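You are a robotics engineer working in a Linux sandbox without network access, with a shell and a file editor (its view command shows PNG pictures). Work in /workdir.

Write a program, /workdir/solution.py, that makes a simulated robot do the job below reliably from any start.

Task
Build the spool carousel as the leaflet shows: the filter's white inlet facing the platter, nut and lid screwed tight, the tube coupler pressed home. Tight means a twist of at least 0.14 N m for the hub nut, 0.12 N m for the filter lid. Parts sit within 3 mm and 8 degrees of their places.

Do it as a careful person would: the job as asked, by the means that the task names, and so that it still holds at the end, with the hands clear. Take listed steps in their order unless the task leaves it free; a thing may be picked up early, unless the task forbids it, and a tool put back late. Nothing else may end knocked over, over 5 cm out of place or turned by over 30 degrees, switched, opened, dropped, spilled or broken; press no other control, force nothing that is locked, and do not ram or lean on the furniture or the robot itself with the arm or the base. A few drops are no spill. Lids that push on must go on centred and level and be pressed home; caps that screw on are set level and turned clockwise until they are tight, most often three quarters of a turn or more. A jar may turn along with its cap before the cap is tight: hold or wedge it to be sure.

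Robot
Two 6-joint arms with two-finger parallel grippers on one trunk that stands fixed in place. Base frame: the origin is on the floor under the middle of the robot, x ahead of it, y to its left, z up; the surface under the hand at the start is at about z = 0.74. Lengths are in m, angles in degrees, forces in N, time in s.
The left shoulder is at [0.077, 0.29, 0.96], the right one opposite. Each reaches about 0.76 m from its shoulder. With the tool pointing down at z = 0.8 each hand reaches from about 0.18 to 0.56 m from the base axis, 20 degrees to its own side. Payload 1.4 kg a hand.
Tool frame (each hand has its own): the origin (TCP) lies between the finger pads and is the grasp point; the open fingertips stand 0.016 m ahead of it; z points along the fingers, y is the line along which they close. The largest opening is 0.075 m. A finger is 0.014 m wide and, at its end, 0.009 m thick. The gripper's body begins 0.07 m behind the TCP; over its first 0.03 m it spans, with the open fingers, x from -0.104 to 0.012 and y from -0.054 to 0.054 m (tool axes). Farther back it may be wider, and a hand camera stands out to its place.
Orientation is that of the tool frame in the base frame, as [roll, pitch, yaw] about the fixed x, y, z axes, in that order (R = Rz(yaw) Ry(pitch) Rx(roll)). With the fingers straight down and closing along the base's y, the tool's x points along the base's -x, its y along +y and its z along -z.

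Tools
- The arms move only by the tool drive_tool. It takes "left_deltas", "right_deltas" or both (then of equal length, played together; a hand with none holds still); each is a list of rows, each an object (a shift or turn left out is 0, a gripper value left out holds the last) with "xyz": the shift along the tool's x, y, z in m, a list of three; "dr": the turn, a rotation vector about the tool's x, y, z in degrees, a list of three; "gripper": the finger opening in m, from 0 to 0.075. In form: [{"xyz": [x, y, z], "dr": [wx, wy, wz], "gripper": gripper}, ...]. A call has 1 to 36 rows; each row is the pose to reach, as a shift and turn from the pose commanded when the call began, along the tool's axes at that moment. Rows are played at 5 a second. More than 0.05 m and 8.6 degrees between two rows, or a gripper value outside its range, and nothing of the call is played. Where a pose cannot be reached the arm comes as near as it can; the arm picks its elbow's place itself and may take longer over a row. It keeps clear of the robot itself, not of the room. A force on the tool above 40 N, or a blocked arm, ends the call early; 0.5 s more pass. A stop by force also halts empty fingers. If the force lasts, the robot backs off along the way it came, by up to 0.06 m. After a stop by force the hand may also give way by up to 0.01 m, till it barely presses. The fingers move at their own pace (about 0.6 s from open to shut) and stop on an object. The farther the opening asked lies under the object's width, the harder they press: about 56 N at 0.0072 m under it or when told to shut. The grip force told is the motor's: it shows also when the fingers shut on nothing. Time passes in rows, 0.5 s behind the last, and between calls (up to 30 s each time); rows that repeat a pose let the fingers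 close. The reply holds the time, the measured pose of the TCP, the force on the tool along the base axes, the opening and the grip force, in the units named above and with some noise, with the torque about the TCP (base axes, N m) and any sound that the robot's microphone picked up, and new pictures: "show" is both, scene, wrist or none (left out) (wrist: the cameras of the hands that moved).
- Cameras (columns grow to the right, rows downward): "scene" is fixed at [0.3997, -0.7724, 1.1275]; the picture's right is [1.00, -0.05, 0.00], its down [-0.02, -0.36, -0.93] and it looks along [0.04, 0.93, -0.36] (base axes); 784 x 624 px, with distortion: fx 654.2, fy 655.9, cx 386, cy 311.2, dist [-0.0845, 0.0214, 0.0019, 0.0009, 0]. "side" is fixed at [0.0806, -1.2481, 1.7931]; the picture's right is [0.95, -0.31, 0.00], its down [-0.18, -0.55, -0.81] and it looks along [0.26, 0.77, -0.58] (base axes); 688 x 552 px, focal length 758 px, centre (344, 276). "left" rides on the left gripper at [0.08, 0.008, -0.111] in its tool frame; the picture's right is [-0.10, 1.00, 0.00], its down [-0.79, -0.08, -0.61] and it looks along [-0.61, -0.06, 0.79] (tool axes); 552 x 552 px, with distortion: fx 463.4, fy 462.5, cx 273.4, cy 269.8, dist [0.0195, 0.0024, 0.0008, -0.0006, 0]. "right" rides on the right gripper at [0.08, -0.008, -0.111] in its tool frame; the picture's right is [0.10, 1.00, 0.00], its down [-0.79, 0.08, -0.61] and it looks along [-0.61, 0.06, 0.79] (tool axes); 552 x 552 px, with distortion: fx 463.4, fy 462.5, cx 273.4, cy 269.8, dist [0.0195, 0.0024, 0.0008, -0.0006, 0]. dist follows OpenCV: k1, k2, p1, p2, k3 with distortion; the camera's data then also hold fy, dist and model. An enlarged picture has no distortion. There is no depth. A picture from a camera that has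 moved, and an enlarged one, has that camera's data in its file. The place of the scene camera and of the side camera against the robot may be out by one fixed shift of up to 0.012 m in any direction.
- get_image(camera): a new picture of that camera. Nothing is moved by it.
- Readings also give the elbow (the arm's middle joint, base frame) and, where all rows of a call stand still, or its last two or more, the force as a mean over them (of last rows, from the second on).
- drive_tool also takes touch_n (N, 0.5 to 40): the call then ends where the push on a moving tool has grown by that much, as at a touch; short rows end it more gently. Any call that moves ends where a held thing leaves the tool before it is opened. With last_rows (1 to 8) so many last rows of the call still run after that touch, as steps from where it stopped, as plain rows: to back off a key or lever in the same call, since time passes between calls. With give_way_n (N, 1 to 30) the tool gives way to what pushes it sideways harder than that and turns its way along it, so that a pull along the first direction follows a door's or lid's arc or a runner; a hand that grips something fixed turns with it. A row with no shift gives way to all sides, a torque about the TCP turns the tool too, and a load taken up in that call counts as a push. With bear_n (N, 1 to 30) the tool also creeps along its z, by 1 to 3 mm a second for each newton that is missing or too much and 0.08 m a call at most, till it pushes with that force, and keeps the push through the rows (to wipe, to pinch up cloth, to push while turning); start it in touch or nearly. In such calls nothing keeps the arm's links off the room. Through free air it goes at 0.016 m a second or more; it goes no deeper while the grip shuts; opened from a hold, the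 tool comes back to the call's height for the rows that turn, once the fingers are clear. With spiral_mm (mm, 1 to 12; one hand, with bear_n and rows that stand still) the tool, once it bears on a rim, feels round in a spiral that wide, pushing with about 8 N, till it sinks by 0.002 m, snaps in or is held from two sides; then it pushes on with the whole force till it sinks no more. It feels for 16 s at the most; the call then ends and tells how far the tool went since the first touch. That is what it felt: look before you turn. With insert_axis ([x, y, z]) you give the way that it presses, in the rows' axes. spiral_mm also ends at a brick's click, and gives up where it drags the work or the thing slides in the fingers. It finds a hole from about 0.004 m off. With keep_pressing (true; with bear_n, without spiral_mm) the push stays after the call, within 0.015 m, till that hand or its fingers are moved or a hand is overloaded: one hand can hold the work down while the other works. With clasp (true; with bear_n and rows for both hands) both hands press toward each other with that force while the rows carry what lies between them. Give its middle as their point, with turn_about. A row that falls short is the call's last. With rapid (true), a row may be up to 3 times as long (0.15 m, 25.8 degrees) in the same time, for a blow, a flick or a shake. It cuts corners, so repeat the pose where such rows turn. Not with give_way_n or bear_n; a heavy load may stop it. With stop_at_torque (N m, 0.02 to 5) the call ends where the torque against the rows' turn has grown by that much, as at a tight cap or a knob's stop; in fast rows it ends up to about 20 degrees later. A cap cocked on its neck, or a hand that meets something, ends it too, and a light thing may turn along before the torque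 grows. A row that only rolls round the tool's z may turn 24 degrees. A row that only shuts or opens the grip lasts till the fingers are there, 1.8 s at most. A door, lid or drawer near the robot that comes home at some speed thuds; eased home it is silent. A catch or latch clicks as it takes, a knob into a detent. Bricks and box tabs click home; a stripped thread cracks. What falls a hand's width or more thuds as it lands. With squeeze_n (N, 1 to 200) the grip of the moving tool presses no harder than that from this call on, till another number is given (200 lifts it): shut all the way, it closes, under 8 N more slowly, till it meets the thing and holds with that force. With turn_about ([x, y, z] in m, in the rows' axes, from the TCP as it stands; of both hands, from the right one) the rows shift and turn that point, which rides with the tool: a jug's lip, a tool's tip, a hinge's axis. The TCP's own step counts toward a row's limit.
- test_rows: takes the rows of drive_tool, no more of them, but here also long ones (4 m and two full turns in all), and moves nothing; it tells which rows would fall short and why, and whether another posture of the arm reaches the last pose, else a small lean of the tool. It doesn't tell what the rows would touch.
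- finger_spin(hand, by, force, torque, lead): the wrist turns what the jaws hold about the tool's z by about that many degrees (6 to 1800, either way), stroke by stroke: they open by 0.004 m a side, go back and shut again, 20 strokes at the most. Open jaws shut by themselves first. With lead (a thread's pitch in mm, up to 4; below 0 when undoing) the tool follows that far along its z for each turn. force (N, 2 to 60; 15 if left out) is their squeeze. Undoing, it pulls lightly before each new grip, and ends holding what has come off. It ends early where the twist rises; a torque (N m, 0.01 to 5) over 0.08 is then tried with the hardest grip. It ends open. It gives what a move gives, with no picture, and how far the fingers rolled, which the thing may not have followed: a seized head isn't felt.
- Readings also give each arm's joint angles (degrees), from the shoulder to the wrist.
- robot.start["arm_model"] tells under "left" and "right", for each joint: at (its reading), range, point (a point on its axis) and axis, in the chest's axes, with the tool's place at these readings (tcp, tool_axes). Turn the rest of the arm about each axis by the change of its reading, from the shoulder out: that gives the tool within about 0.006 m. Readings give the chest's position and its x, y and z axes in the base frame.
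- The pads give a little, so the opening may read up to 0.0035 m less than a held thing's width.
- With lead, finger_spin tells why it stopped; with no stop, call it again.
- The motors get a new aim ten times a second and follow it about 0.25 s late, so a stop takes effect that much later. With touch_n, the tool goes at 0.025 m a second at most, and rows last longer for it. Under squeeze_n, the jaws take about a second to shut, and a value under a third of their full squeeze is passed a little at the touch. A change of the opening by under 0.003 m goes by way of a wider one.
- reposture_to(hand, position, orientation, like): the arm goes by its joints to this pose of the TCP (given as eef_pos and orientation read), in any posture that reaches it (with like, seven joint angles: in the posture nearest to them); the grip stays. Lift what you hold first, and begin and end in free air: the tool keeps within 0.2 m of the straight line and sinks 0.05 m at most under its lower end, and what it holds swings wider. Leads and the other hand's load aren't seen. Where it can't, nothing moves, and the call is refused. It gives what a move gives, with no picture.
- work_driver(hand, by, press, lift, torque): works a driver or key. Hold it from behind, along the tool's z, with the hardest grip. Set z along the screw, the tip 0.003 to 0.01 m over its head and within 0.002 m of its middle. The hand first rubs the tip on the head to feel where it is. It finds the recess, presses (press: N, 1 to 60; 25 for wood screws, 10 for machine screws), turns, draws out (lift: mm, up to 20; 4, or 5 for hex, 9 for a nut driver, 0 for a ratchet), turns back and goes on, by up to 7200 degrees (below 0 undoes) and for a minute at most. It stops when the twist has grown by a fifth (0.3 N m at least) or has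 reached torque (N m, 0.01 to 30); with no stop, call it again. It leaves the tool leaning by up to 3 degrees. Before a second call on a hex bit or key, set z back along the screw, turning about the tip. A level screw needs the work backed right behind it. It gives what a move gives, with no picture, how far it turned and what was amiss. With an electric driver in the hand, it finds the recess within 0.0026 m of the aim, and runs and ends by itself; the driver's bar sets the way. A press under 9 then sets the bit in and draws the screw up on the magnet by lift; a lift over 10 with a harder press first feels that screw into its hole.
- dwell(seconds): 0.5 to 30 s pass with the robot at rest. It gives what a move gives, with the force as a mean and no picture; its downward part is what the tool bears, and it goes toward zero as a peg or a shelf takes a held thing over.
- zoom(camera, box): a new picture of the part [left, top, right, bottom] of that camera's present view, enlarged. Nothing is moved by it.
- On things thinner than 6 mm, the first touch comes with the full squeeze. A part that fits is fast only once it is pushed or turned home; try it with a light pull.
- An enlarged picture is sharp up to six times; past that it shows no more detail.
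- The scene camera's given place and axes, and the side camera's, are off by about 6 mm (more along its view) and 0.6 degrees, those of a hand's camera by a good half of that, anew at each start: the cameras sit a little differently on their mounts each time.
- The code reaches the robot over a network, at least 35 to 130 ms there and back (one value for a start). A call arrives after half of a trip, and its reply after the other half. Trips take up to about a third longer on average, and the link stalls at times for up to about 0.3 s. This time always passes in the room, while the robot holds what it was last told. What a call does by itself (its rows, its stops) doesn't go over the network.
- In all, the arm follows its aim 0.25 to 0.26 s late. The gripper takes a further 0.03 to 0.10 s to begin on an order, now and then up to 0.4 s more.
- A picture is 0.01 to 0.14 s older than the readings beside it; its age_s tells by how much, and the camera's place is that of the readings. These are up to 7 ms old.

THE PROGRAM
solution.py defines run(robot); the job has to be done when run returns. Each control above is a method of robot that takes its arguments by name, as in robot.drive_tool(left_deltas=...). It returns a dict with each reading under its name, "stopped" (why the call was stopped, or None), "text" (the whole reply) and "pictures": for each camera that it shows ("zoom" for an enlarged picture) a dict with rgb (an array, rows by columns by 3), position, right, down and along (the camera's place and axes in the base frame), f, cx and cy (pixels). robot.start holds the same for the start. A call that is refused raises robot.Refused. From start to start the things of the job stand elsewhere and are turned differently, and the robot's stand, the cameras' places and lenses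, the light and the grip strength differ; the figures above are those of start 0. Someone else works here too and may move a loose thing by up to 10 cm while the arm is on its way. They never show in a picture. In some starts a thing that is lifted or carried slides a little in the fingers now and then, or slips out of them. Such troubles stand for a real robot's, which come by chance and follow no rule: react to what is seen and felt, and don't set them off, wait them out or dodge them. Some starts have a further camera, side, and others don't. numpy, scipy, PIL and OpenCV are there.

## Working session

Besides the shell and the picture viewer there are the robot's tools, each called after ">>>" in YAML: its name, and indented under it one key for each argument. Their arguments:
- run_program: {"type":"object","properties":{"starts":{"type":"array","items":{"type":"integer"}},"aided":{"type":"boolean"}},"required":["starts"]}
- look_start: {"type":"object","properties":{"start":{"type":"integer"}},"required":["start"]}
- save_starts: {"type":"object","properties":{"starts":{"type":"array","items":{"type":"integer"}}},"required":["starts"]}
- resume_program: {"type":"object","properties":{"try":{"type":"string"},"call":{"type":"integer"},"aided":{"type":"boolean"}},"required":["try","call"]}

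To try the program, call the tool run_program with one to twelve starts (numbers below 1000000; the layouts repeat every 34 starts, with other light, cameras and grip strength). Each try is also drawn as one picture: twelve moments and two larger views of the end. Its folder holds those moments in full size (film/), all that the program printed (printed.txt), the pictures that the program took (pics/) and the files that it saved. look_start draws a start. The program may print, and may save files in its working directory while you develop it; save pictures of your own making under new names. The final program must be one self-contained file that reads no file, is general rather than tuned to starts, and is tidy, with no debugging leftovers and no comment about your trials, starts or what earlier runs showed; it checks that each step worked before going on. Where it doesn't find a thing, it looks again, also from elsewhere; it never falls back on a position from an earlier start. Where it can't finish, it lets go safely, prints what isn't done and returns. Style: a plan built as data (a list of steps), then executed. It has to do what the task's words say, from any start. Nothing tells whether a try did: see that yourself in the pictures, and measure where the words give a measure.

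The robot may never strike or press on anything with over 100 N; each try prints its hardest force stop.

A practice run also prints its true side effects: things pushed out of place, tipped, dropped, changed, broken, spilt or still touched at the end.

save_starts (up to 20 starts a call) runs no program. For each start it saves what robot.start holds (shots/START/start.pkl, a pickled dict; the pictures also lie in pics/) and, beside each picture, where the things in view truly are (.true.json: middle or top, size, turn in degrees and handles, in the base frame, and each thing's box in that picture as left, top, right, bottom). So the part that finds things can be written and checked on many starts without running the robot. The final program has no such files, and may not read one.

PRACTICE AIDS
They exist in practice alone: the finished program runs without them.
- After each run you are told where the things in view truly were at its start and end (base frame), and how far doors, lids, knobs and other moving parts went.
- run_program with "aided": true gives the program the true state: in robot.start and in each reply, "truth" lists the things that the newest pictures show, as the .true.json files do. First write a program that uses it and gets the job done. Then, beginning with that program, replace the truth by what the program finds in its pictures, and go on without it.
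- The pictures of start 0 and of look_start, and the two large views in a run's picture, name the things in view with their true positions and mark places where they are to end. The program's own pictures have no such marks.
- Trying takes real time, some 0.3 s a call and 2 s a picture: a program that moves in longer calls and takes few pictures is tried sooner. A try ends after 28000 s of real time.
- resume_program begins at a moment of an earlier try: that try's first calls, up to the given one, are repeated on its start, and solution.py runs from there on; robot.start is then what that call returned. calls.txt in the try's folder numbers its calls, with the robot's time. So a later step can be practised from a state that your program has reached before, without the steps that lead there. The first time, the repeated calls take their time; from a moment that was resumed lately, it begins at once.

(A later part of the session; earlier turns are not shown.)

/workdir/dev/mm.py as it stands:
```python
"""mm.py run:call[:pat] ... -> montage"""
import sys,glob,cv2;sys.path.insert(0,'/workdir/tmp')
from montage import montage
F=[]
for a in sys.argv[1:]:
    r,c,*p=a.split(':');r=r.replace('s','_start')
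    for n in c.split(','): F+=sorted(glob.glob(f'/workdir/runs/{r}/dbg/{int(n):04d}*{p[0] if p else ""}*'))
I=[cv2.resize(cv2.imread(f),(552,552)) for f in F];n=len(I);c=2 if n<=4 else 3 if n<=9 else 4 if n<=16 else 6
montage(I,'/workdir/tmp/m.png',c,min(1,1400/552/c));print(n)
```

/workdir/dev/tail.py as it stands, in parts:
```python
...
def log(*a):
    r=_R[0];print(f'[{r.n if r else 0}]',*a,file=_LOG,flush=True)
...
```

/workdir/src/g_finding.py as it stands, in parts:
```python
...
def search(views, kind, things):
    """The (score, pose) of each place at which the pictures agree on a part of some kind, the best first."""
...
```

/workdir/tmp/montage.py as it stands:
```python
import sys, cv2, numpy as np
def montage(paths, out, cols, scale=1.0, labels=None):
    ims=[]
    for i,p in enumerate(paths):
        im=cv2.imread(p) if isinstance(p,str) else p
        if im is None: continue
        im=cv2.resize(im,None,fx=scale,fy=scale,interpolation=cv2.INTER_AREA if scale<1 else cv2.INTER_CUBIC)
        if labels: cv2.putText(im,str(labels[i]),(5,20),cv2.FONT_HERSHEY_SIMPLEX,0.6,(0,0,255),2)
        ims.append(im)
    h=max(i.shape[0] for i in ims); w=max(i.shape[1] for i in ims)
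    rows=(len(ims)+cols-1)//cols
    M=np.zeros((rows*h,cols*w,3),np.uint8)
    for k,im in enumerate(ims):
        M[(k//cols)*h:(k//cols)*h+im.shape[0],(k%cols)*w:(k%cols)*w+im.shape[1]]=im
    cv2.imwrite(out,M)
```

View /workdir/tmp/m.png

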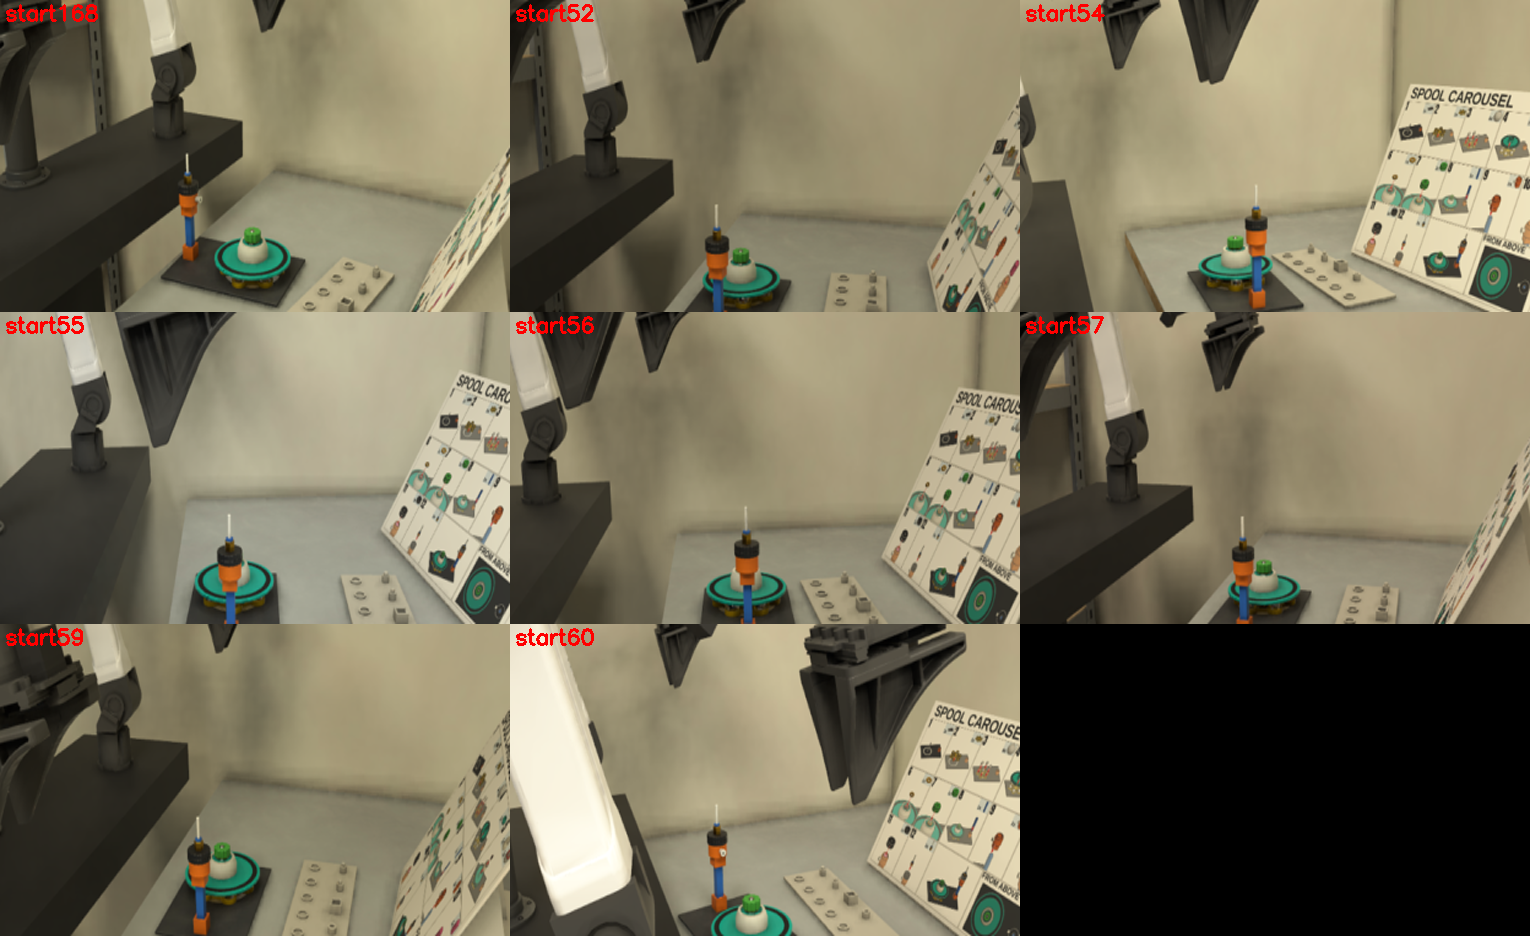

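```bash
cd /workdir; cat src/k_handling.py src/j_grasps.py
```

```text
# ---------------------------------------------------------------------------------------------
# Taking parts up and setting them down
# ---------------------------------------------------------------------------------------------

class Misfit(Trouble):
    """The load cannot go to its seat the way it is held."""


@dataclass(eq=False)
class Load:
    """A part in a hand. In the tool's frame, `held` is its pose as last seen and `expected` as known otherwise;
    `felt` tells that its height there has been found by touch, and `mishaps` how many it has been through."""
    arm: Arm
    part: Thing
    hold: Hold
    held: np.ndarray
    expected: np.ndarray
    width: float
    felt: bool = False
    mishaps: int = 0

    @property
    def spheres(self):
        dots = apply(self.held, self.part.shape.dots[::4])
        return np.c_[dots, np.full(len(dots), 2 * MM)]

    @property
    def gone(self):
        return self.arm.width < max(self.width - 0.005, self.width / 2)

    def update(self):
        self.part.pose = self.arm.pose @ self.held

    def feel(self):
        """Checks that the part is still in the fingers."""
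        self.update()
        if self.gone:
            raise Trouble(f'the {self.part.kind} slipped out of the fingers')

    def height(self, T):
        """How far the part is above where it would be with the tool at T."""
        return self.arm.error(T, self.held[:3, 3])[2]

    def push(self, path, force):
        """Moves along a path, at the height at which the part is now, while pushing it down."""
        push, height = -UP * force, self.height(path[0])
        torque = np.cross(path[-1][:3, :3] @ self.held[:3, 3], push)
        self.arm.follow([raised(T, height) for T in path], hold=1, free=False, wrench=np.r_[push, torque])
        self.part.fast |= 'snap' in str(self.arm.reply.get('heard'))


class Handler(Bench):
    """Takes parts up, carries them and sets them down."""

    def __init__(self, robot, plan):
        super().__init__(robot, plan)
        self.load, self.tried = None, []

    def choose(self, part, seat, arms, near=None):
        """The (cost, arm, grasp) that best takes a part to a seat; `near` is a tool pose to keep to."""
        table, options = grasps(part, self.besides(part)), []
        for arm, end in product(arms, either_end(part)):
            poses, room = part.pose @ end @ table, self.room(arm, part)
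            costs = taking_effort(arm, part.hold, poses, room)
            rows = np.isfinite(costs).any(1)
            if part.kind == 'ball':
                costs += putting_effort(arm, part.hold, grasps(part, []), seat, room).min()
            else:
                costs[rows] += best_turned(putting_effort(arm, part.hold, table[rows], seat, room), seat.turns)
            for tried_arm, T in self.tried:
                if tried_arm is arm and np.linalg.norm(T[:3, 3] - part.middle) < 0.05:
                    costs += 3 * np.exp(-4 * unlike(poses, T) ** 2)
            change = 0 if near is None else 3 * np.minimum(unlike(poses, near), 0.5)
            best = np.unravel_index((costs + change).argmin(), costs.shape)
            options.append((costs[best], arm, end @ table[best]))
        return min(options, key=lambda option: option[0])

    def over(self, arm, part, grasp, gap):
        """The tool's pose for a grasp, raised till the fingertips are `gap` above the part and what it sits on."""
        T = part.pose @ grasp
        return above(arm, T, self.top_at(part.pose, 0.01) + gap - apply(T, FINGERTIPS)[:, 2].min())

    def top_at(self, T, radius):
        """The height of the highest thing that stands within some radius of a pose."""
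        return max((t.top for t in self.things if apart(t.pose, T) < radius and t.kind not in ('leaflet', 'tray')), default=TABLE)

    def approach(self, part, seat, arm, grasp):
        """Brings the open fingers just over a part. Gives the grasp, now chosen from close by, that takes it to a seat."""
        T = self.over(arm, part, grasp, 0.025)
        lookouts = np.array([above(arm, T, height) for height in np.arange(0, 0.1, 0.01)])
        clear = self.room(arm).clearance(lookouts, hull(WIDE_OPEN)) > 0.012
        self.go(arm, lookouts[(clear * (2 - behind_shelf(arm, lookouts, part.middle))).argmax()], WIDE_OPEN)
        self.track_around(arm.look(), part)
        self.locate(arm, part, 0.01)
        grasp = self.hover(part, seat, arm)
        if behind_shelf(arm, arm.pose[None], part.middle).all():
            return grasp
        self.locate(arm, part, 0.003)
        return self.hover(part, seat, arm)

    def hover(self, part, seat, arm):
        """Chooses a grasp like the one that the hand is set for, and takes the fingers just over the part for it."""
        cost, _, grasp = self.choose(part, seat, [arm], arm.goal)
        log('  grasp', f'{cost:.2f}', tool_text(part.pose @ grasp))  #DEV
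        if cost == np.inf:
            raise Trouble(f'there is no room to take the {part.kind}')
        if arm.width > part.hold.opening + 0.003:
            arm.grip(part.hold.opening)
        T = self.over(arm, part, grasp, 0.006)
        change = difference(T, arm.goal)
        if np.linalg.norm(change[3:]) > 12 * DEG:
            self.go(arm, T, show=False)
        elif np.linalg.norm(change[:3]) > 3 * MM or np.linalg.norm(change[3:]) > 3 * DEG:
            arm.glide(T, 0.015, hold=1)
        return grasp

    def seize(self, part, seat, arm, grasp):
        """Shuts the fingers on a part, in such a way that it can go to a seat."""
        try:
            grasp = self.approach(part, seat, arm, grasp)
        finally:
            T, hold = part.pose @ grasp, part.hold
            self.tried.append((arm, T))
        for tolerance in (3, 4, 5):
            arm.descend(T, 1.2 * MM, PAD)
            log('  down', arm.error(T, PAD) / MM, 'q3 %.0f' % (arm.q[2] / DEG))  #DEV
            if arm.error(T, PAD)[2] > (hold.slack + 2.5) * MM:
                break
            if np.linalg.norm(arm.error(T, PAD)[:2]) > tolerance * MM:
                continue
            before = arm.pose
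            arm.grip(0, squeeze_n=hold.squeeze)
            log('  shut', f'{arm.width / MM:.1f}', arm.reading('gripper_force'), arm.error(T, PAD) / MM)  #DEV
            gripped = max(hold.width - 4, 1) < arm.width / MM < hold.width + 1.5
            if gripped and arm.error(T, PAD)[2] < hold.slack * MM:
                held = inv(nudged(before, difference(arm.pose, before) * 0.7)) @ part.pose @ either_end(part)[int(grasp[2, 2] > 0)]
                held = pose(swing(held[:3, 2], held[:3, 2] * [1, 0, 1]) @ held[:3, :3], held[:3, 3] * [1, 0, 1])
                self.load = Load(arm, part, hold, held, held, arm.width)
                return
            arm.grip(hold.opening)
            if not gripped:
                break
        raise Trouble(f'the fingers did not get hold of the {part.kind}')

    def lift(self):
        arm = self.load.arm
        arm.follow([above(arm, arm.goal, 0.035 * t) for t in eased(3)], hold=1, free=False)
        self.load.feel()

    def sight_load(self, view):
        """Measures how the load sits in the fingers; it may have slid or tipped in them."""
        load = self.load
        load.update()
        part, shape, across = load.part, load.part.shape, unit(view.tool[:3, 1] * [1, 1, 0])
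        others, expected = in_the_way(view, shape, part.pose, self.besides(part)), view.tool @ load.expected
        axes, pad = np.kron(np.eye(2), np.c_[np.cross(across, UP), across, UP]), apply(view.tool, PAD)
        freedom = lever(expected[:3, 3] - pad) @ axes * np.repeat([MM, DEG], 3)
        firm, loose = (freedom * np.square(spread) @ freedom.T for spread in ([0.8, 0.4, 0.6, 0.6, 1.5, 3], [2.5, 0.4, 4, 1, 6, 4]))
        tried = [slide(view, shape, part.pose @ spin(turn), 0.003, others) for turn in shape.turns if abs(turn) < 7 * DEG]
        fit = fit_edges([view], shape, max(tried, key=lambda pair: pair[1])[0], firm, 1.2 * MM, others, expected)
        moved = np.linalg.norm(fit.pose[:3, 3] - expected[:3, 3]) > 2.5 * MM
        log('  held', f'{fit.share:.2f} {fit.seen:.0f}', step_text(fit.pose, expected, axes))  #DEV
        if moved or fit.share < 0.8:
            if part.kind == 'post':
                shifts = [axes[:3, :3] @ [ahead * MM, 0, -sink * MM] for ahead, sink in product(range(-6, 7, 3), range(-6, 13, 2))]
                slid = fit_rod(view, shape, expected, shifts, loose, others, 0.04 if load.felt else 0.008)
            else:
                guesses = [nudged(pose(p=pad), axes @ [ahead * MM, 0, -sink * MM, 0, tilt * DEG, 0]) @ shifted(expected, -pad)
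                           for ahead, sink, tilt in product((-5, 0, 5), (-4, 0, 4, 8, 12), (-10, 0, 10))]
                slid = best_fit(view, shape, [slide(view, shape, T, 0.003, others) for T in guesses], loose, others, expected)
            log('  slid', f'{slid.share:.2f} {slid.seen:.0f}', step_text(slid.pose, expected, axes))  #DEV
            if slid.share > max(0.45, fit.share + (-0.02 if moved else 0.08)):
                fit, load.expected = slid, inv(view.tool) @ slid.pose
        if part.kind == 'housing' and (turned := best_turn(view, fit, firm, others, 39)) is not fit:
            log('  slid', f'{turned.share:.2f} {turned.seen:.0f}', step_text(turned.pose, expected, axes), 'TURNED')  #DEV
            fit, load.expected = turned, inv(view.tool) @ turned.pose
        show(view, f'held {part.kind} {fit.share:.2f}', [(shape, fit.pose, others)])  #DEV
        if fit.share < load.hold.shown:
            raise Misfit(f'the {part.kind} does not sit in the fingers as it should')
        load.held, part.pose = inv(view.tool) @ fit.pose, fit.pose

    def carry(self, seat):
        """Carries the load over a seat. Gives the turn about the seat's axis with which it is to go in."""
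        load = self.load
        arm, part, turns = load.arm, load.part, np.array([spin(yaw * DEG) for yaw in YAWS])
        room = self.room(arm, part)
        if part.kind == 'ball':
            table, middle = grasps(Thing('ball', seat.pose), []), part.shape.middle
            R = table[:, 0][putting_effort(arm, load.hold, table, seat, room).min(1).argmin()][:3, :3].T
            load.held = load.expected = pose(R, apply(load.held, middle) - R @ middle)
        costs = putting_effort(arm, load.hold, turns @ inv(load.held), replace(seat, drop=seat.drop + 1.5 * MM), room)
        costs[YAWS % seat.turns > 0] = np.inf
        if costs.min() == np.inf:
            raise Misfit(f'there is no room to put the {part.kind} down')
        turn = turns[costs.argmin()]
        nearby = [t.top for t in self.built if apart(t.pose, seat.pose) < 0.06]
        height = max([seat.entry + HOVER] + [top + 0.008 - seat.pose[2, 3] for top in nearby])
        T = above(arm, seat.pose @ turn @ inv(load.held), height)
        log('  put', f'{costs.min():.2f}', tool_text(T))  #DEV
        self.go(arm, T, load=load)
        load.feel()
        return turn

    def release(self):
        """Lets go of the load, opening as far as there is room and not so far as to jam, and lifts the hand clear of it."""
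        load, self.load = self.load, None
        arm, part = load.arm, load.part
        load.update()
        room, openings = self.room(arm, part), np.minimum((load.hold.width + np.array([20, 14, 8])) * MM, WIDE_OPEN)
        gaps = np.array([room.clearance(arm.pose, hull(opening))[0] for opening in openings])
        opening = openings[(gaps > min(4 * MM, gaps[-1] - 0.5 * MM)).argmax()]
        arm.grip(opening)
        if arm.width < opening - 1.5 * MM:
            log('  JAMMED', opening, arm.width)  #DEV
            arm.grip((arm.width + load.width) / 2)
        self.withdraw(arm, self.top_at(part.pose, 0.01))

    def withdraw(self, arm, height):
        """Lifts a hand straight up till its fingertips are above some height."""
        T = arm.pose
        rise = max(height + 0.012 - apply(T, [0, 0, 0.016])[2], 0.005)
        arm.follow([above(arm, T, rise * t) for t in eased(rise / 0.012)], hold=2, show=True)

    def free_seats(self, part):
        """Some free places on the table, among the other parts, where a part may be set down."""
        points = level_grid(0.02, bounds=((0.24, 0.58), (-0.36, 0.42))).reshape(-1, 3)
        points = points[(points[:, :2] @ self.area.equations[:, :2].T + self.area.equations[:, 2]).max(1) < 0.02]
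        boxes = [box for t in self.besides(part) if t.kind != 'leaflet' for box in footprints(t.shape, t.pose)]
        gaps = Room(boxes + self.clutter, self.all('leaflet')[0].pose, self.wall).distance(points) - part.shape.radius
        merit = np.minimum(gaps, 0.03 + 1.4 * part.shape.middle[2]) - 0.1 * np.linalg.norm(points[:, :2] - [0.38, 0], axis=1)
        seats = []
        for i in np.argsort(-merit):
            if gaps[i] > 0.012 and len(seats) < 6 and all(np.linalg.norm(points[i] - s.pose[:3, 3]) > 0.07 for s in seats):
                seats.append(Seat(pose(p=points[i])))
        return seats

    def set_down(self, seat):
        """Sets the load down on the table."""
        load = self.load
        arm, part = load.arm, load.part
        turn = self.carry(seat)
        with suppress(Misfit):
            self.sight_load(arm.zoom(part.middle, part.shape.size + 0.01))
        T = seat.pose @ turn @ inv(load.held)
        arm.glide(raised(T, 0.005), 0.01, hold=1)
        arm.glide(raised(T, -0.002), 0.003, hold=1, free=False)
        self.release()
        part.pose = shifted(seat.pose @ turn, (part.pose[:3, 3] - seat.pose[:3, 3]) * [1, 1, 0])

    def put_aside(self):
        """Sets the load down on any free place that the hand gets to."""
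        for seat in self.free_seats(self.load.part):
            with suppress(Misfit):
                return self.set_down(seat)
        raise Trouble(f'there is no free place for the {self.load.part.kind}')

    def ways(self, part, seat):
        """The (cost, arm, grasp, part, place) of each way to begin: directly, or by setting the part or a tall neighbour elsewhere."""
        tall = [t for t in self.besides(part, *self.built) if t.kind == 'post' and min(apart(t.pose, T) for T in (part.pose, seat.pose)) < 0.16]
        options = [(*self.choose(part, seat, self.arms), part, seat)]
        for mover in [part] + tall:
            was, places = mover.pose, self.free_seats(mover)
            if mover is part and (seat.turns == 360 or not part.upright):
                rest = shifted(was, -np.r_[part.middle[:2], floor_under(part.middle, self.things)])
                turned = [Seat(place.pose @ spin(turn * DEG) @ rest, 360) for place in places for turn in range(0, 360, 45)]
                places = turned if part.upright else places + turned
            for place in places:
                cost, arm, grasp = self.choose(mover, place, self.arms)
                if cost < options[0][0]:
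                    mover.pose = place.pose
                    cost = 0.4 * cost + self.choose(part, seat, self.arms)[0] + {'washer': 10, 'post': 3}.get(mover.kind, 2)
                    mover.pose = was
                    options.append((cost, arm, grasp, mover, place))
        return options

    def fetch(self, kind, seat):
        """Picks up a part for a seat; where that is awkward or out of reach, after a detour."""
        for _ in range(4):
            best = min(((*self.choose(part, seat, self.arms), part, seat) for part in self.loose(kind)), key=lambda option: option[0])
            if best[0] > AWKWARD:
                self.scrutinize(best[3])
                best = min(self.ways(best[3], seat), key=lambda option: option[0])
            cost, arm, grasp, part, place = best
            log(part.kind, arm.name, f'{cost:.2f}', tool_text(part.pose @ grasp), f'VIA {place.pose[:2, 3]}' * (place is not seat))  #DEV
            if cost == np.inf:
                raise Trouble(f'the {kind} is out of reach')
            self.seize(part, place, arm, grasp)
            self.lift()
            if place is seat:
                return
            self.set_down(place)
        raise Trouble(f'the {kind} could not be brought within reach')


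# ---------------------------------------------------------------------------------------------
# Choosing how to hold a part
# ---------------------------------------------------------------------------------------------

YAWS = np.arange(0, 360, 10)
PAD = np.array([0, 0, 11 * MM])
HOVER = 22 * MM
AWKWARD = 7.0


@dataclass(frozen=True)
class Seat:
    """Where a part is to go. It may be turned there by any multiple of `turns` degrees.

    It begins to engage `entry` above its pose, and the fingers let go of it `drop` above it.
    """
    pose: np.ndarray
    turns: int = 10
    entry: float = 0.0
    drop: float = 0.0
    stroke: int = 0


def grasps(part, things):
    """Tool poses in a part's frame, by pitch and yaw. The part's axis runs through PAD."""
    tips = part.hold.tips * MM
    if part.upright:
        pitches, tips = np.r_[-20:46:5], max(tips, floor_under(part.middle, things) - part.pose[2, 3] - 1.5 * MM)
    else:
        pitches = np.r_[-80:81:5]
    heights = tips + 5 * MM * np.cos(pitches * DEG) + 6 * MM * abs(np.sin(pitches * DEG))
    if part.kind == 'ball':
        caged = any(t.kind == 'cage' and apart(t.pose, part.pose) < t.shape.radius + 0.01 for t in things)
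        heights[:] = part.shape.radius + 3.5 * MM * caged
    row = [tool_pose(UP * height, 0, pitch * DEG) @ pose(p=-PAD) for height, pitch in zip(heights, pitches)]
    return np.array([spin(yaw * DEG) for yaw in YAWS]) @ np.array(row)[:, None]


def either_end(part):
    """The frames, in its own, that a part may be given: of a lying felt either end may become the top."""
    reversed_frame = pose(np.diag([1.0, -1.0, -1.0]), UP * part.shape.height)
    return [np.eye(4)] + [reversed_frame] * (part.kind == 'felt' and not part.upright)


def shortfall(value, enough):
    return np.maximum(1 - value / enough, 0) ** 2


def effort(arm, poses, room, opening, lift, fussiness):
    """How awkward each of some tool poses is; infinite where the hand cannot get down to it from `lift` above.

    `fussiness` is how much it matters that the camera looks down steeply, which makes it judge distances well.
    """
    T = poses.reshape(-1, 4, 4)
    reach = np.minimum(arm.room(T), arm.room(pose(p=UP * lift) @ T))
    costs, within = np.full(len(T), np.inf), reach > 3 * DEG
    if within.any():
        T, eye, spheres = T[within], arm.camera[:3, 3], hull(opening)
        gaps = room.gaps(T, spheres)
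        fingers, body = (gaps[:, chosen].min(1) for chosen in (spheres[:, 3] < 6 * MM, spheres[:, 3] > 6 * MM))
        sight = room.clearance(T, np.c_[np.linspace(0.25 * eye, eye, 12), np.full(12, 7 * MM)])
        slant = np.arccos(T[:, 2, :3] @ unit(eye - PAD))
        q = arm.true.inverse(T)
        costs[within] = (3 * shortfall(reach[within], 20 * DEG) + 5 * shortfall(fingers, 7 * MM) + 3 * shortfall(body, 22 * MM)
                         + 3 * (sight < 0) + fussiness * (np.maximum(slant - 30 * DEG, 0) / (20 * DEG)) ** 2
                         + 0.3 / np.tan(np.minimum(q[:, 2] - 14 * DEG, 90 * DEG)) ** 2
                         + 0.2 * q[:, 5] ** 2 + 4 * np.minimum(q[:, 1], 0) ** 2 + 0.5 * np.arccos(-T[:, 2, 2].clip(-1, 1)) ** 2
                         + np.where((fingers > 0.5 * MM) & (body > 4 * MM), 0, np.inf))
    return costs.reshape(poses.shape[:-2])


def taking_effort(arm, hold, poses, room):
    """The effort of taking a part with the tool at each pose of a table."""
    allowed = np.isin(YAWS, hold.sides) & (abs(poses[..., 2, 1]) < 0.18) & (poses[..., 2, 2] < -0.6)
    costs = np.full(allowed.shape, np.inf)
    costs[allowed] = effort(arm, poses[allowed], room, hold.opening, 0.025, 0.3)
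    return costs + 30 * poses[..., 2, 1] ** 2


def putting_effort(arm, hold, table, seat, room):
    """The effort of putting a part in its seat with the tool at each pose of a table, and of turning it there."""
    costs = effort(arm, raised(seat.pose, seat.drop) @ table, room, (hold.width + 8) * MM,
                   seat.entry - seat.drop + HOVER, 1.0 if seat.entry else 0.1)
    return np.mean([np.roll(costs, k, -1) for k in range(seat.stroke // 10 + 1)], 0)


def best_turned(costs, turns):
    """For each grasp the least cost, if the part may be turned by multiples of `turns` degrees."""
    return np.min([np.roll(costs, turn // 10, -1) for turn in range(0, 360, turns)], 0)


def unlike(poses, T):
    """Roughly the angle by which each of some poses is turned from T."""
    return np.linalg.norm(poses[..., :3, :3] - T[:3, :3], axis=(-2, -1))
```

```bash
cd /workdir; for s in 52 56; do echo == $s; awk '/STEP bearing/{p=1} /STEP washer/{p=0} p' runs/035_start$s/log.txt | cut -c1-150 | head -28; done; echo == 54;  awk '/STEP bearing/{p=1} /STEP washer/{p=0} p' runs/035_start54/log.txt | grep -v " base \| close " | cut -c1-150
```

```text
== 52
[244] STEP bearing t 524.5
[244] bearing left 6.82 at 616 214 776 yaw -249 pitch -20 
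[248]   measure bearing 0.96 0.98 136 (-0.2 0.2 -0.4 | 0.1 0.1 -3.2)
[248]   grasp 6.47 at 617 214 775 yaw -254 pitch -20
[251]   measure bearing 0.97 0.98 134 (0.8 0.9 -0.4 | 0.1 0.0 -3.0)
[251]   grasp 7.45 at 618 215 775 yaw -247 pitch -20
[257]   down [ 6.97 -0.23  5.68] q3 53
[257] TROUBLE the fingers did not get hold of the bearing
[259] STEP bearing t 553.2
[261]   measure bearing 0.64 0.98 134 (0.9 -0.2 -0.1 | -0.1 0.4 1.5)
[261]   measure bearing 0.67 0.98 134 (0.2 -0.1 0.4 | -0.2 0.4 10.0)
[261]   measure bearing 0.48 0.94 93 (12.0 -3.3 -9.2 | -0.3 -0.1 7.1)
[261]   measure bearing 0.46 0.83 94 (7.7 -2.7 -5.8 | -7.9 -8.9 0.0)
[261] bearing left 7.14 at 613 211 775 yaw -5 pitch 25 
[263]   measure bearing 0.70 0.98 134 (0.8 0.1 -0.2 | -0.1 0.1 0.9)
[263]   measure bearing 0.61 0.98 134 (-0.1 0.2 0.6 | -0.2 -0.4 7.1)
[263]   measure bearing 0.50 0.87 93 (10.4 -2.3 -8.9 | -0.1 -0.6 4.0)
[263]   measure bearing 0.43 0.87 95 (7.4 -2.0 -6.0 | -6.8 -8.9 -1.0)
[263]   grasp 7.15 at 613 211 774 yaw -2 pitch 24
[266]   measure bearing 0.68 0.98 133 (-1.0 0.1 -0.4 | 0.0 0.3 -0.5)
[266]   measure bearing 0.62 0.98 133 (-2.3 0.3 0.8 | 0.1 -0.4 -4.7)
[266]   measure bearing 0.49 0.86 92 (5.9 -1.6 -5.6 | -4.9 -7.8 -1.3)
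[266]   grasp 7.14 at 613 211 774 yaw -3 pitch 24
[267]   down [-0.01  0.19  0.7 ] q3 56
[268]   shut 21.0 23.5 [1.25 0.19 2.3 ]
[274]   down [0.83 0.37 2.02] q3 57
[275]   shut 20.8 24.1 [1.34 0.19 3.15]
[277]   down [-0.16  0.41  0.22] q3 57
== 56
[259] STEP bearing t 539.7
[259] bearing left 5.03 at 598 196 776 yaw -259 pitch -20 
[263]   measure bearing 0.97 0.98 138 (-0.2 0.2 -0.4 | 0.1 0.0 -3.0)
[263]   grasp 5.35 at 600 195 775 yaw -263 pitch -20
[266]   measure bearing 0.99 0.98 137 (1.5 0.2 -0.3 | 0.1 -0.0 -0.1)
[266]   grasp 5.58 at 601 195 775 yaw -263 pitch -20
[271]   down [ 0.72  0.58 -2.31] q3 44
[272]   shut 0.1 43.8 [ 3.88 -0.6   4.69]
[273] TROUBLE the fingers did not get hold of the bearing
[275] STEP bearing t 572.2
[275] bearing left 5.67 at 598 192 775 yaw -13 pitch 20 
[277]   measure bearing 0.66 0.98 133 (0.1 -0.0 -0.4 | 0.0 0.2 0.5)
[277]   measure bearing 0.58 0.98 134 (-0.5 0.1 0.4 | -0.3 0.1 13.5)
[277]   measure bearing 0.52 0.95 125 (4.5 -1.8 -4.7 | -5.3 -7.8 -0.5)
[277]   grasp 5.66 at 597 192 775 yaw -18 pitch 20
[280]   measure bearing 0.71 0.98 133 (1.2 0.1 -0.4 | 0.0 0.3 1.2)
[280]   measure bearing 0.64 0.98 133 (0.0 0.6 0.9 | -0.2 -0.2 11.7)
[280]   measure bearing 0.40 0.87 99 (10.6 -4.7 -8.9 | -0.2 -0.3 20.5)
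[280]   grasp 5.68 at 598 192 774 yaw -17 pitch 19
[282]   down [-0.56 -0.08  0.96] q3 57
[283]   shut 20.3 22.3 [-0.48  0.13  0.79]
[284]   put 2.70 at 418 127 849 yaw -32 pitch 20
[286]   held 0.85 116 (0.4 0.1 -0.0 | 0.1 0.4 0.0)
[286]   base 0.87 206 (-1.4 0.3 -0.9 | 0.1 0.1 0.0) z -1.0
[286]   close 0.84 234 (0.2 0.1 0.2 | 0.0 -0.1 -0.1)
[290]   settled [ 0.55 -0.87 27.74]
[292]   held 0.85 116 (0.5 0.2 -0.1 | 0.0 0.3 0.1)
[292]   base 0.82 199 (-0.1 -0.5 0.1 | -0.1 0.2 0.1) z -0.6
== 54
[276] STEP bearing t 621.9
[276] bearing left 6.93 at 617 221 776 yaw -252 pitch -20 
[278]   measure bearing 0.90 0.98 139 (-0.3 0.4 -0.3 | 0.2 0.1 0.2)
[278]   grasp 7.01 at 618 220 775 yaw -251 pitch -20
[281]   measure bearing 0.85 0.98 138 (-0.1 -0.6 -0.3 | 0.1 0.1 -0.2)
[281]   grasp 7.06 at 617 219 775 yaw -251 pitch -20
[283]   down [-0.73 -0.2   0.38] q3 46
[284]   shut 21.0 20.9 [-1.35 -0.04 -0.42]
[285]   put 2.83 at 433 124 849 yaw -101 pitch -20
[288]   held 0.91 127 (-0.6 -0.0 -0.0 | 0.2 0.3 -0.0)
[292]   settled [ 0.63  0.54 28.64]
[294]   held 0.92 126 (-0.6 0.2 0.2 | 0.1 2.0 -0.1)
[294]   before [-0.52 -3.3  28.27] q3 75
[295]   sunk to 17: [-0.4  -0.5  22.06] [ 2.2 -3.7  0.5] 
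[295]   MISS
[297]   held 0.93 127 (0.0 -0.2 -0.2 | -0.1 0.2 0.1)
[302]   settled [ 0.77 -0.73 30.39]
[304]   held 0.93 125 (-0.0 0.0 0.3 | -0.1 0.1 -0.0)
[304]   before [ 0.48 -0.69 31.35] q3 78
[305]   sunk to 17: [ 0.15 -0.16 22.36] [-2.1  0.2  3. ] 
[305]   MISS
[307]   held 0.95 124 (0.0 -0.5 -0.4 | 0.1 -0.1 0.4)
[309]   settled [ 0.19 -0.24 29.03]
[311]   held 0.91 126 (0.1 -0.1 -0.6 | 0.0 -0.5 0.1)
[311]   before [ 0.25 -0.15 29.28] q3 77
[312]   sunk to 17: [ 0.73  0.03 22.11] [ 0.1 -0.2  3.2] 
[312]   MISS
[314]   held 0.96 127 (0.2 -0.1 -0.2 | 0.1 -0.0 0.0)
[319]   settled [-0.38  0.43 29.6 ]
[321]   held 0.92 126 (0.1 -0.2 -0.4 | -0.1 0.1 0.1)
[321]   before [-1.11 -1.05 30.1 ] q3 77
[322]   sunk to 17: [-1.05 -0.72 21.8 ] [-1.4 -0.8  4.1] 
[322]   MISS
[324]   held 0.93 125 (0.1 -0.0 -0.4 | -0.1 0.2 0.0)
[326]   settled [ 0.6  -0.6  28.24]
[328]   held 0.94 124 (-0.0 -0.1 -0.3 | -0.0 -0.1 0.1)
[328]   before [ 1.57 -0.27 28.7 ] q3 77
[329]   sunk to 17: [ 1.2  -0.31 21.89] [ 1.6 -1.9  3.9] 
[329]   MISS
[330] TROUBLE the bearing does not go in
[331]   put 1.68 at 383 -56 781 yaw 50 pitch -18
[333]   held 0.77 124 (1.4 -0.2 -0.2 | 0.2 -1.1 0.4)
[333]   slid 0.78 124 (1.5 -0.1 -0.5 | 0.4 -1.4 0.7)
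[338]   measure adapter 0.00 0.00 0 (0.0 0.0 0.0 | 0.0 0.0 0.0)
[340]   measure adapter 0.89 0.99 141 (0.7 -0.4 -0.9 | -0.0 0.3 -4.2)
[340] STEP bearing t 722.9
[340] bearing left 4.78 at 380 -60 758 yaw -120 pitch -0 
[342]   measure bearing 0.85 0.98 140 (-0.3 -0.2 -0.4 | 0.0 -0.1 -0.5)
[342]   grasp 4.79 at 380 -61 758 yaw -123 pitch -0
[345]   measure bearing 0.87 0.98 139 (-0.4 0.5 -0.4 | 0.1 0.1 -0.3)
[345]   grasp 4.78 at 380 -61 758 yaw -124 pitch -0
[347]   down [-0.92  0.69 -0.63] q3 60
[348]   shut 20.7 26.6 [-0.85  0.98 -0.4 ]
[349]   put 2.49 at 433 129 846 yaw -31 pitch -0
[351]   held 0.82 121 (1.2 0.2 -0.6 | 0.2 -0.0 0.0)
[352]   settled [ 0.04 -0.07 27.46]
[354]   held 0.91 121 (-0.3 -0.2 -1.4 | 0.1 0.3 -0.1)
[354]   before [-1.21  0.17 27.41] q3 75
[355]   sunk to 17: [ 0.02  0.43 16.9 ] [ 1.2 -0.9  0.9] 
[356]   sunk to 6: [0.05 0.15 7.  ] [-0.5 -0.1  0.9] 
[359]   measure bearing 0.91 0.97 92 (0.1 0.1 -0.1 | 0.1 -0.1 -0.1)
```

```bash
cd /workdir; cat > dev/an62.py <<'E'
"""misses by part and pitch"""
import glob,re,collections,sys
S=collections.defaultdict(list)
for f in sorted(glob.glob('/workdir/runs/03[0-9]_start*/log.txt')):
    cur=None
    for l in open(f):
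        if m:=re.search(r'STEP (\w+)',l): kind=m[1]
        if m:=re.search(r' put [\d.]+ at .* yaw (-?\d+) pitch (-?\d+)',l):
            cur=dict(kind=kind,pitch=int(m[2]),n=0,tries=0,run=f.split('/')[3]);S[kind].append(cur)
        if cur and ' before ' in l: cur['tries']+=1
        if cur and 'MISS' in l: cur['n']+=1
for k,L in S.items():
    L=[c for c in L if c['tries']];out=[]
    for lo,hi in((-90,-12),(-12,-3),(-3,8),(8,17),(17,27),(27,90)):
        M=[c for c in L if lo<=c['pitch']<hi]
        if M: out.append('%d..%d: %d/%d'%(lo,hi,sum(c['n'] for c in M),len(M)))
    print(k,' | '.join(out),'  >=3:',[(c['run'],c['pitch'],c['n']) for c in L if c['n']>=3])
E
python3 dev/an62.py; grep -h TROUBLE runs/03[1-5]_start*/log.txt | sed 's/^\[[0-9]*\] //' | cut -c1-90 | sort | uniq -c | sort -rn
```

```text
cage -12..-3: 2/33 | -3..8: 0/6   >=3: []
ball -90..-12: 1/4 | -12..-3: 0/158 | -3..8: 0/71   >=3: []
platter -90..-12: 0/7 | -12..-3: 0/11 | -3..8: 0/19 | 17..27: 0/1 | 27..90: 0/1   >=3: []
adapter -90..-12: 1/8 | -12..-3: 0/12 | -3..8: 1/18 | 17..27: 0/1   >=3: []
bearing -90..-12: 6/9 | -12..-3: 3/10 | -3..8: 10/18 | 8..17: 0/1 | 17..27: 0/2   >=3: [('035_start168', 0, 3), ('035_start54', -20, 5)]
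washer -90..-12: 2/9 | -12..-3: 3/15 | -3..8: 6/9 | 8..17: 0/1 | 17..27: 0/3 | 27..90: 0/2   >=3: []
nut -90..-12: 0/1 | -12..-3: 0/8 | -3..8: 3/20 | 8..17: 4/8 | 17..27: 0/1 | 27..90: 1/3   >=3: []
post -90..-12: 0/9 | -12..-3: 0/4 | -3..8: 0/3 | 8..17: 1/9 | 17..27: 4/6 | 27..90: 0/8   >=3: [('030_start31', 20, 3)]
housing -90..-12: 0/5 | -12..-3: 0/13 | -3..8: 0/14 | 8..17: 0/4 | 17..27: 0/1 | 27..90: 0/2   >=3: []
felt -90..-12: 0/7 | -12..-3: 0/13 | -3..8: 0/11 | 8..17: 0/4 | 17..27: 0/2 | 27..90: 2/2   >=3: []
lid -90..-12: 0/1 | -12..-3: 0/7 | -3..8: 0/14 | 8..17: 0/8 | 17..27: 0/3 | 27..90: 0/5   >=3: []
coupler -90..-12: 0/9 | -12..-3: 0/6 | -3..8: 0/14 | 8..17: 0/8   >=3: []
     13 TROUBLE the coupler is out of reach
     11 TROUBLE the felt is not to be seen
      9 TROUBLE there is no room to take the coupler
      4 TROUBLE the fingers did not get hold of the bearing
      3 TROUBLE the fingers did not get hold of the coupler
      3 TROUBLE the ball was not where it had been seen
      3 TROUBLE the adapter was not where it had been seen
      2 TROUBLE the nut did not stay in its place
      2 TROUBLE the housing was not where it had been seen
      2 TROUBLE the fingers did not get hold of the nut again
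      1 TROUBLE there is no room to take the housing
      1 TROUBLE the nut was not where it had been seen
      1 TROUBLE the lid was not where it had been seen
      1 TROUBLE the left arm was stopped: stopped in row 2 (left hand): the held thing left the to
      1 TROUBLE the fingers did not get hold of the post
      1 TROUBLE the felt was not where it had been seen
      1 TROUBLE the felt did not stay in its place
      1 TROUBLE the cage was not where it had been seen
      1 TROUBLE the cage does not sit in the fingers as it should
      1 TROUBLE the bearing does not go in
      1 TROUBLE the ball does not sit in the fingers as it should
```

```bash
cd /workdir; awk '/STEP coupler/{p=1} p' runs/035_start168/log.txt | grep -v " base \| close " | cut -c1-130; python3 dev/mm.py 035s168:696,699,706,709,712,729,732,741,744,747,750,757:coupler 2>&1 | tail -2
```

```text
[678] STEP coupler t 1305.3
[678] coupler right 3.79 at 502 47 761 yaw -259 pitch 30 
[680]   measure coupler 0.88 0.95 125 (0.3 -0.8 0.2 | 2.1 -11.8 -0.2)
[680]   grasp 4.79 at 502 46 760 yaw -259 pitch 45
[683]   measure coupler 0.95 0.86 131 (0.5 -0.1 0.7 | 0.0 -0.0 0.2)
[683]   grasp 4.83 at 503 46 761 yaw -258 pitch 45
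[688]   down [1.92 2.04 3.59] q3 48
[689]   shut 2.4 51.1 [1.94 2.04 4.93]
[695]   down [0.56 0.7  4.07] q3 50
[696]   shut 2.8 50.7 [0.43 0.48 4.98]
[702]   down [-1.02  0.12  3.74] q3 51
[703]   shut 2.4 51.4 [-1.08  0.04  4.35]
[704] TROUBLE the fingers did not get hold of the coupler
[706] STEP coupler t 1350.5
[710]   measure coupler 0.94 0.94 124 (0.2 -0.0 0.1 | 0.2 -0.0 -0.6)
[710] coupler right 7.45 at 502 53 763 yaw -79 pitch -25 VIA [ 0.4  -0.14]
[714]   measure coupler 0.97 0.97 139 (0.1 -0.1 -0.0 | -2.3 11.8 -0.1)
[714]   grasp 12.80 at 502 52 763 yaw -79 pitch -25
[717]   measure coupler 0.93 0.98 133 (1.0 -1.0 -0.0 | 4.8 -23.5 0.2)
[717]   grasp 6.70 at 502 52 763 yaw -79 pitch -20
[723]   down [0.95 1.33 2.51] q3 47
[724]   shut 2.2 42.2 [1.34 2.7  4.1 ]
[730]   down [-0.94  0.66  4.13] q3 46
[731]   shut 2.2 50.8 [1.82 1.42 5.63]
[737]   down [0.24 1.31 4.51] q3 45
[738]   shut 2.7 50.7 [2.63 2.38 5.72]
[739] TROUBLE the fingers did not get hold of the coupler
[741] STEP coupler t 1416.8
[745]   measure coupler 0.90 0.98 124 (1.2 0.1 -0.0 | 2.8 -23.9 -2.3)
[745] coupler left 6.15 at 497 56 764 yaw -84 pitch -10 VIA [ 0.37 -0.02]
[747]   measure coupler 0.99 0.94 125 (0.0 0.1 0.3 | 0.0 -0.0 0.0)
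[747]   grasp 4.08 at 497 54 764 yaw -85 pitch -10
[750]   measure coupler 0.97 0.98 125 (0.9 0.1 0.3 | 0.0 -0.1 0.2)
[750]   grasp 4.34 at 498 54 764 yaw -84 pitch -10
[755]   down [1.71 0.84 7.14] q3 44
[755] TROUBLE the fingers did not get hold of the coupler
[757] STEP coupler t 1451.4
[757] coupler right 5.34 at 499 51 764 yaw -264 pitch 25 
[761]   measure coupler 0.83 0.95 128 (-0.1 0.0 -0.1 | -0.2 -0.0 -0.0)
[761]   measure coupler 0.90 0.96 127 (-0.3 1.5 -1.4 | -6.3 59.9 -0.3)
[761]   grasp inf at 494 59 742 yaw -84 pitch -170
[761] TROUBLE there is no room to take the coupler
[763] STEP coupler t 1466.2
[767]   measure coupler 0.89 0.94 124 (0.2 -0.0 0.1 | -0.1 -0.0 0.4)
[767] coupler right 8.56 at 498 53 762 yaw -264 pitch 29 
[771]   measure coupler 0.86 0.94 126 (-0.0 -0.5 0.3 | -0.3 -0.1 -0.0)
[771]   grasp inf at 495 58 742 yaw -84 pitch -169
[771] TROUBLE there is no room to take the coupler
[773] STEP coupler t 1492.2
[777]   measure coupler 0.90 0.97 125 (0.5 -0.2 -0.1 | 0.3 -0.0 -0.8)
[777] coupler left 7.97 at 497 57 764 yaw -84 pitch -9 VIA [ 0.37 -0.02]
[779]   measure coupler 0.99 0.97 125 (-0.0 0.1 0.3 | 0.0 0.0 0.1)
[779]   grasp 8.51 at 497 56 764 yaw -84 pitch -9
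[782]   measure coupler 0.97 0.96 126 (-0.4 0.1 0.4 | 0.1 -0.1 0.1)
[782]   grasp 8.64 at 497 56 764 yaw -84 pitch -10
[787]   down [ 0.9  -2.64  1.47] q3 44
[788]   shut 2.1 51.3 [-0.06 -2.14  3.71]
[789]   put 0.33 at 348 -52 783 yaw -129 pitch -9
[791]   held 0.78 105 (-3.1 0.1 -1.1 | 0.4 -0.4 -0.1)
[791]   slid 0.84 104 (-3.0 0.2 -1.4 | 1.1 -0.1 -0.1)
[795] coupler right 2.08 at 348 -54 757 yaw 51 pitch 24 
[799]   measure coupler 0.83 0.95 127 (-0.3 -0.4 0.3 | -7.6 -9.4 0.0)
[799]   measure coupler 0.85 0.94 129 (0.1 0.2 -0.2 | -7.2 -9.4 -0.0)
[799]   grasp 1.85 at 349 -52 757 yaw 51 pitch 25
[802]   measure coupler 0.85 0.96 121 (-0.0 -0.2 0.3 | 7.5 9.3 -0.0)
[802]   measure coupler 0.86 0.96 122 (0.5 0.7 -0.2 | 8.1 9.1 0.0)
[802]   grasp 1.89 at 349 -52 757 yaw 51 pitch 24
[803]   down [-0.03 -0.34  2.08] q3 119
[804]   shut 2.5 50.9 [ 0.32 -0.57  2.42]
[805]   put 1.06 at 232 99 920 yaw -40 pitch -65
[807]   held 0.95 15 (0.2 0.1 -0.1 | -0.0 1.0 -0.2)
[807]   measure lid 0.00 0.00 0 (0.0 0.0 0.0 | 0.0 0.0 -8.0)
[810]   settled [-0.07  1.03 10.67]
[812]   held 1.00 15 (-0.1 -0.2 -0.0 | 0.0 0.9 0.3)
[812]   measure lid 1.00 0.86 16 (-0.2 -1.3 -0.0 | -0.0 -0.0 0.0)
[812]   before [-0.35  2.29 10.69] q3 82
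[813]   sunk to 3: [-0.56  0.88  6.17] [ 0.8 -0.1  2.9] 
[814]   press 3 [-0.26  0.37  5.23] [-1.4  0.6  2.3] 
[815]   press 7 [2.61 1.44 1.24] [1.7 0.5 6.6] 
[816]   press 11 [ 2.59  0.12 -2.71] [3.2 1.6 8. ] heard: snap
[817]   press 15 [ 0.75 -0.4  -5.29] [-2.4 -0.7 16. ] 
[818]   eased [-1.37  1.9  -0.07]
[821]   measure coupler 0.92 0.90 130 (1.7 -0.9 2.4 | 0.9 0.7 7.7)
[822] END real 3040
2
```

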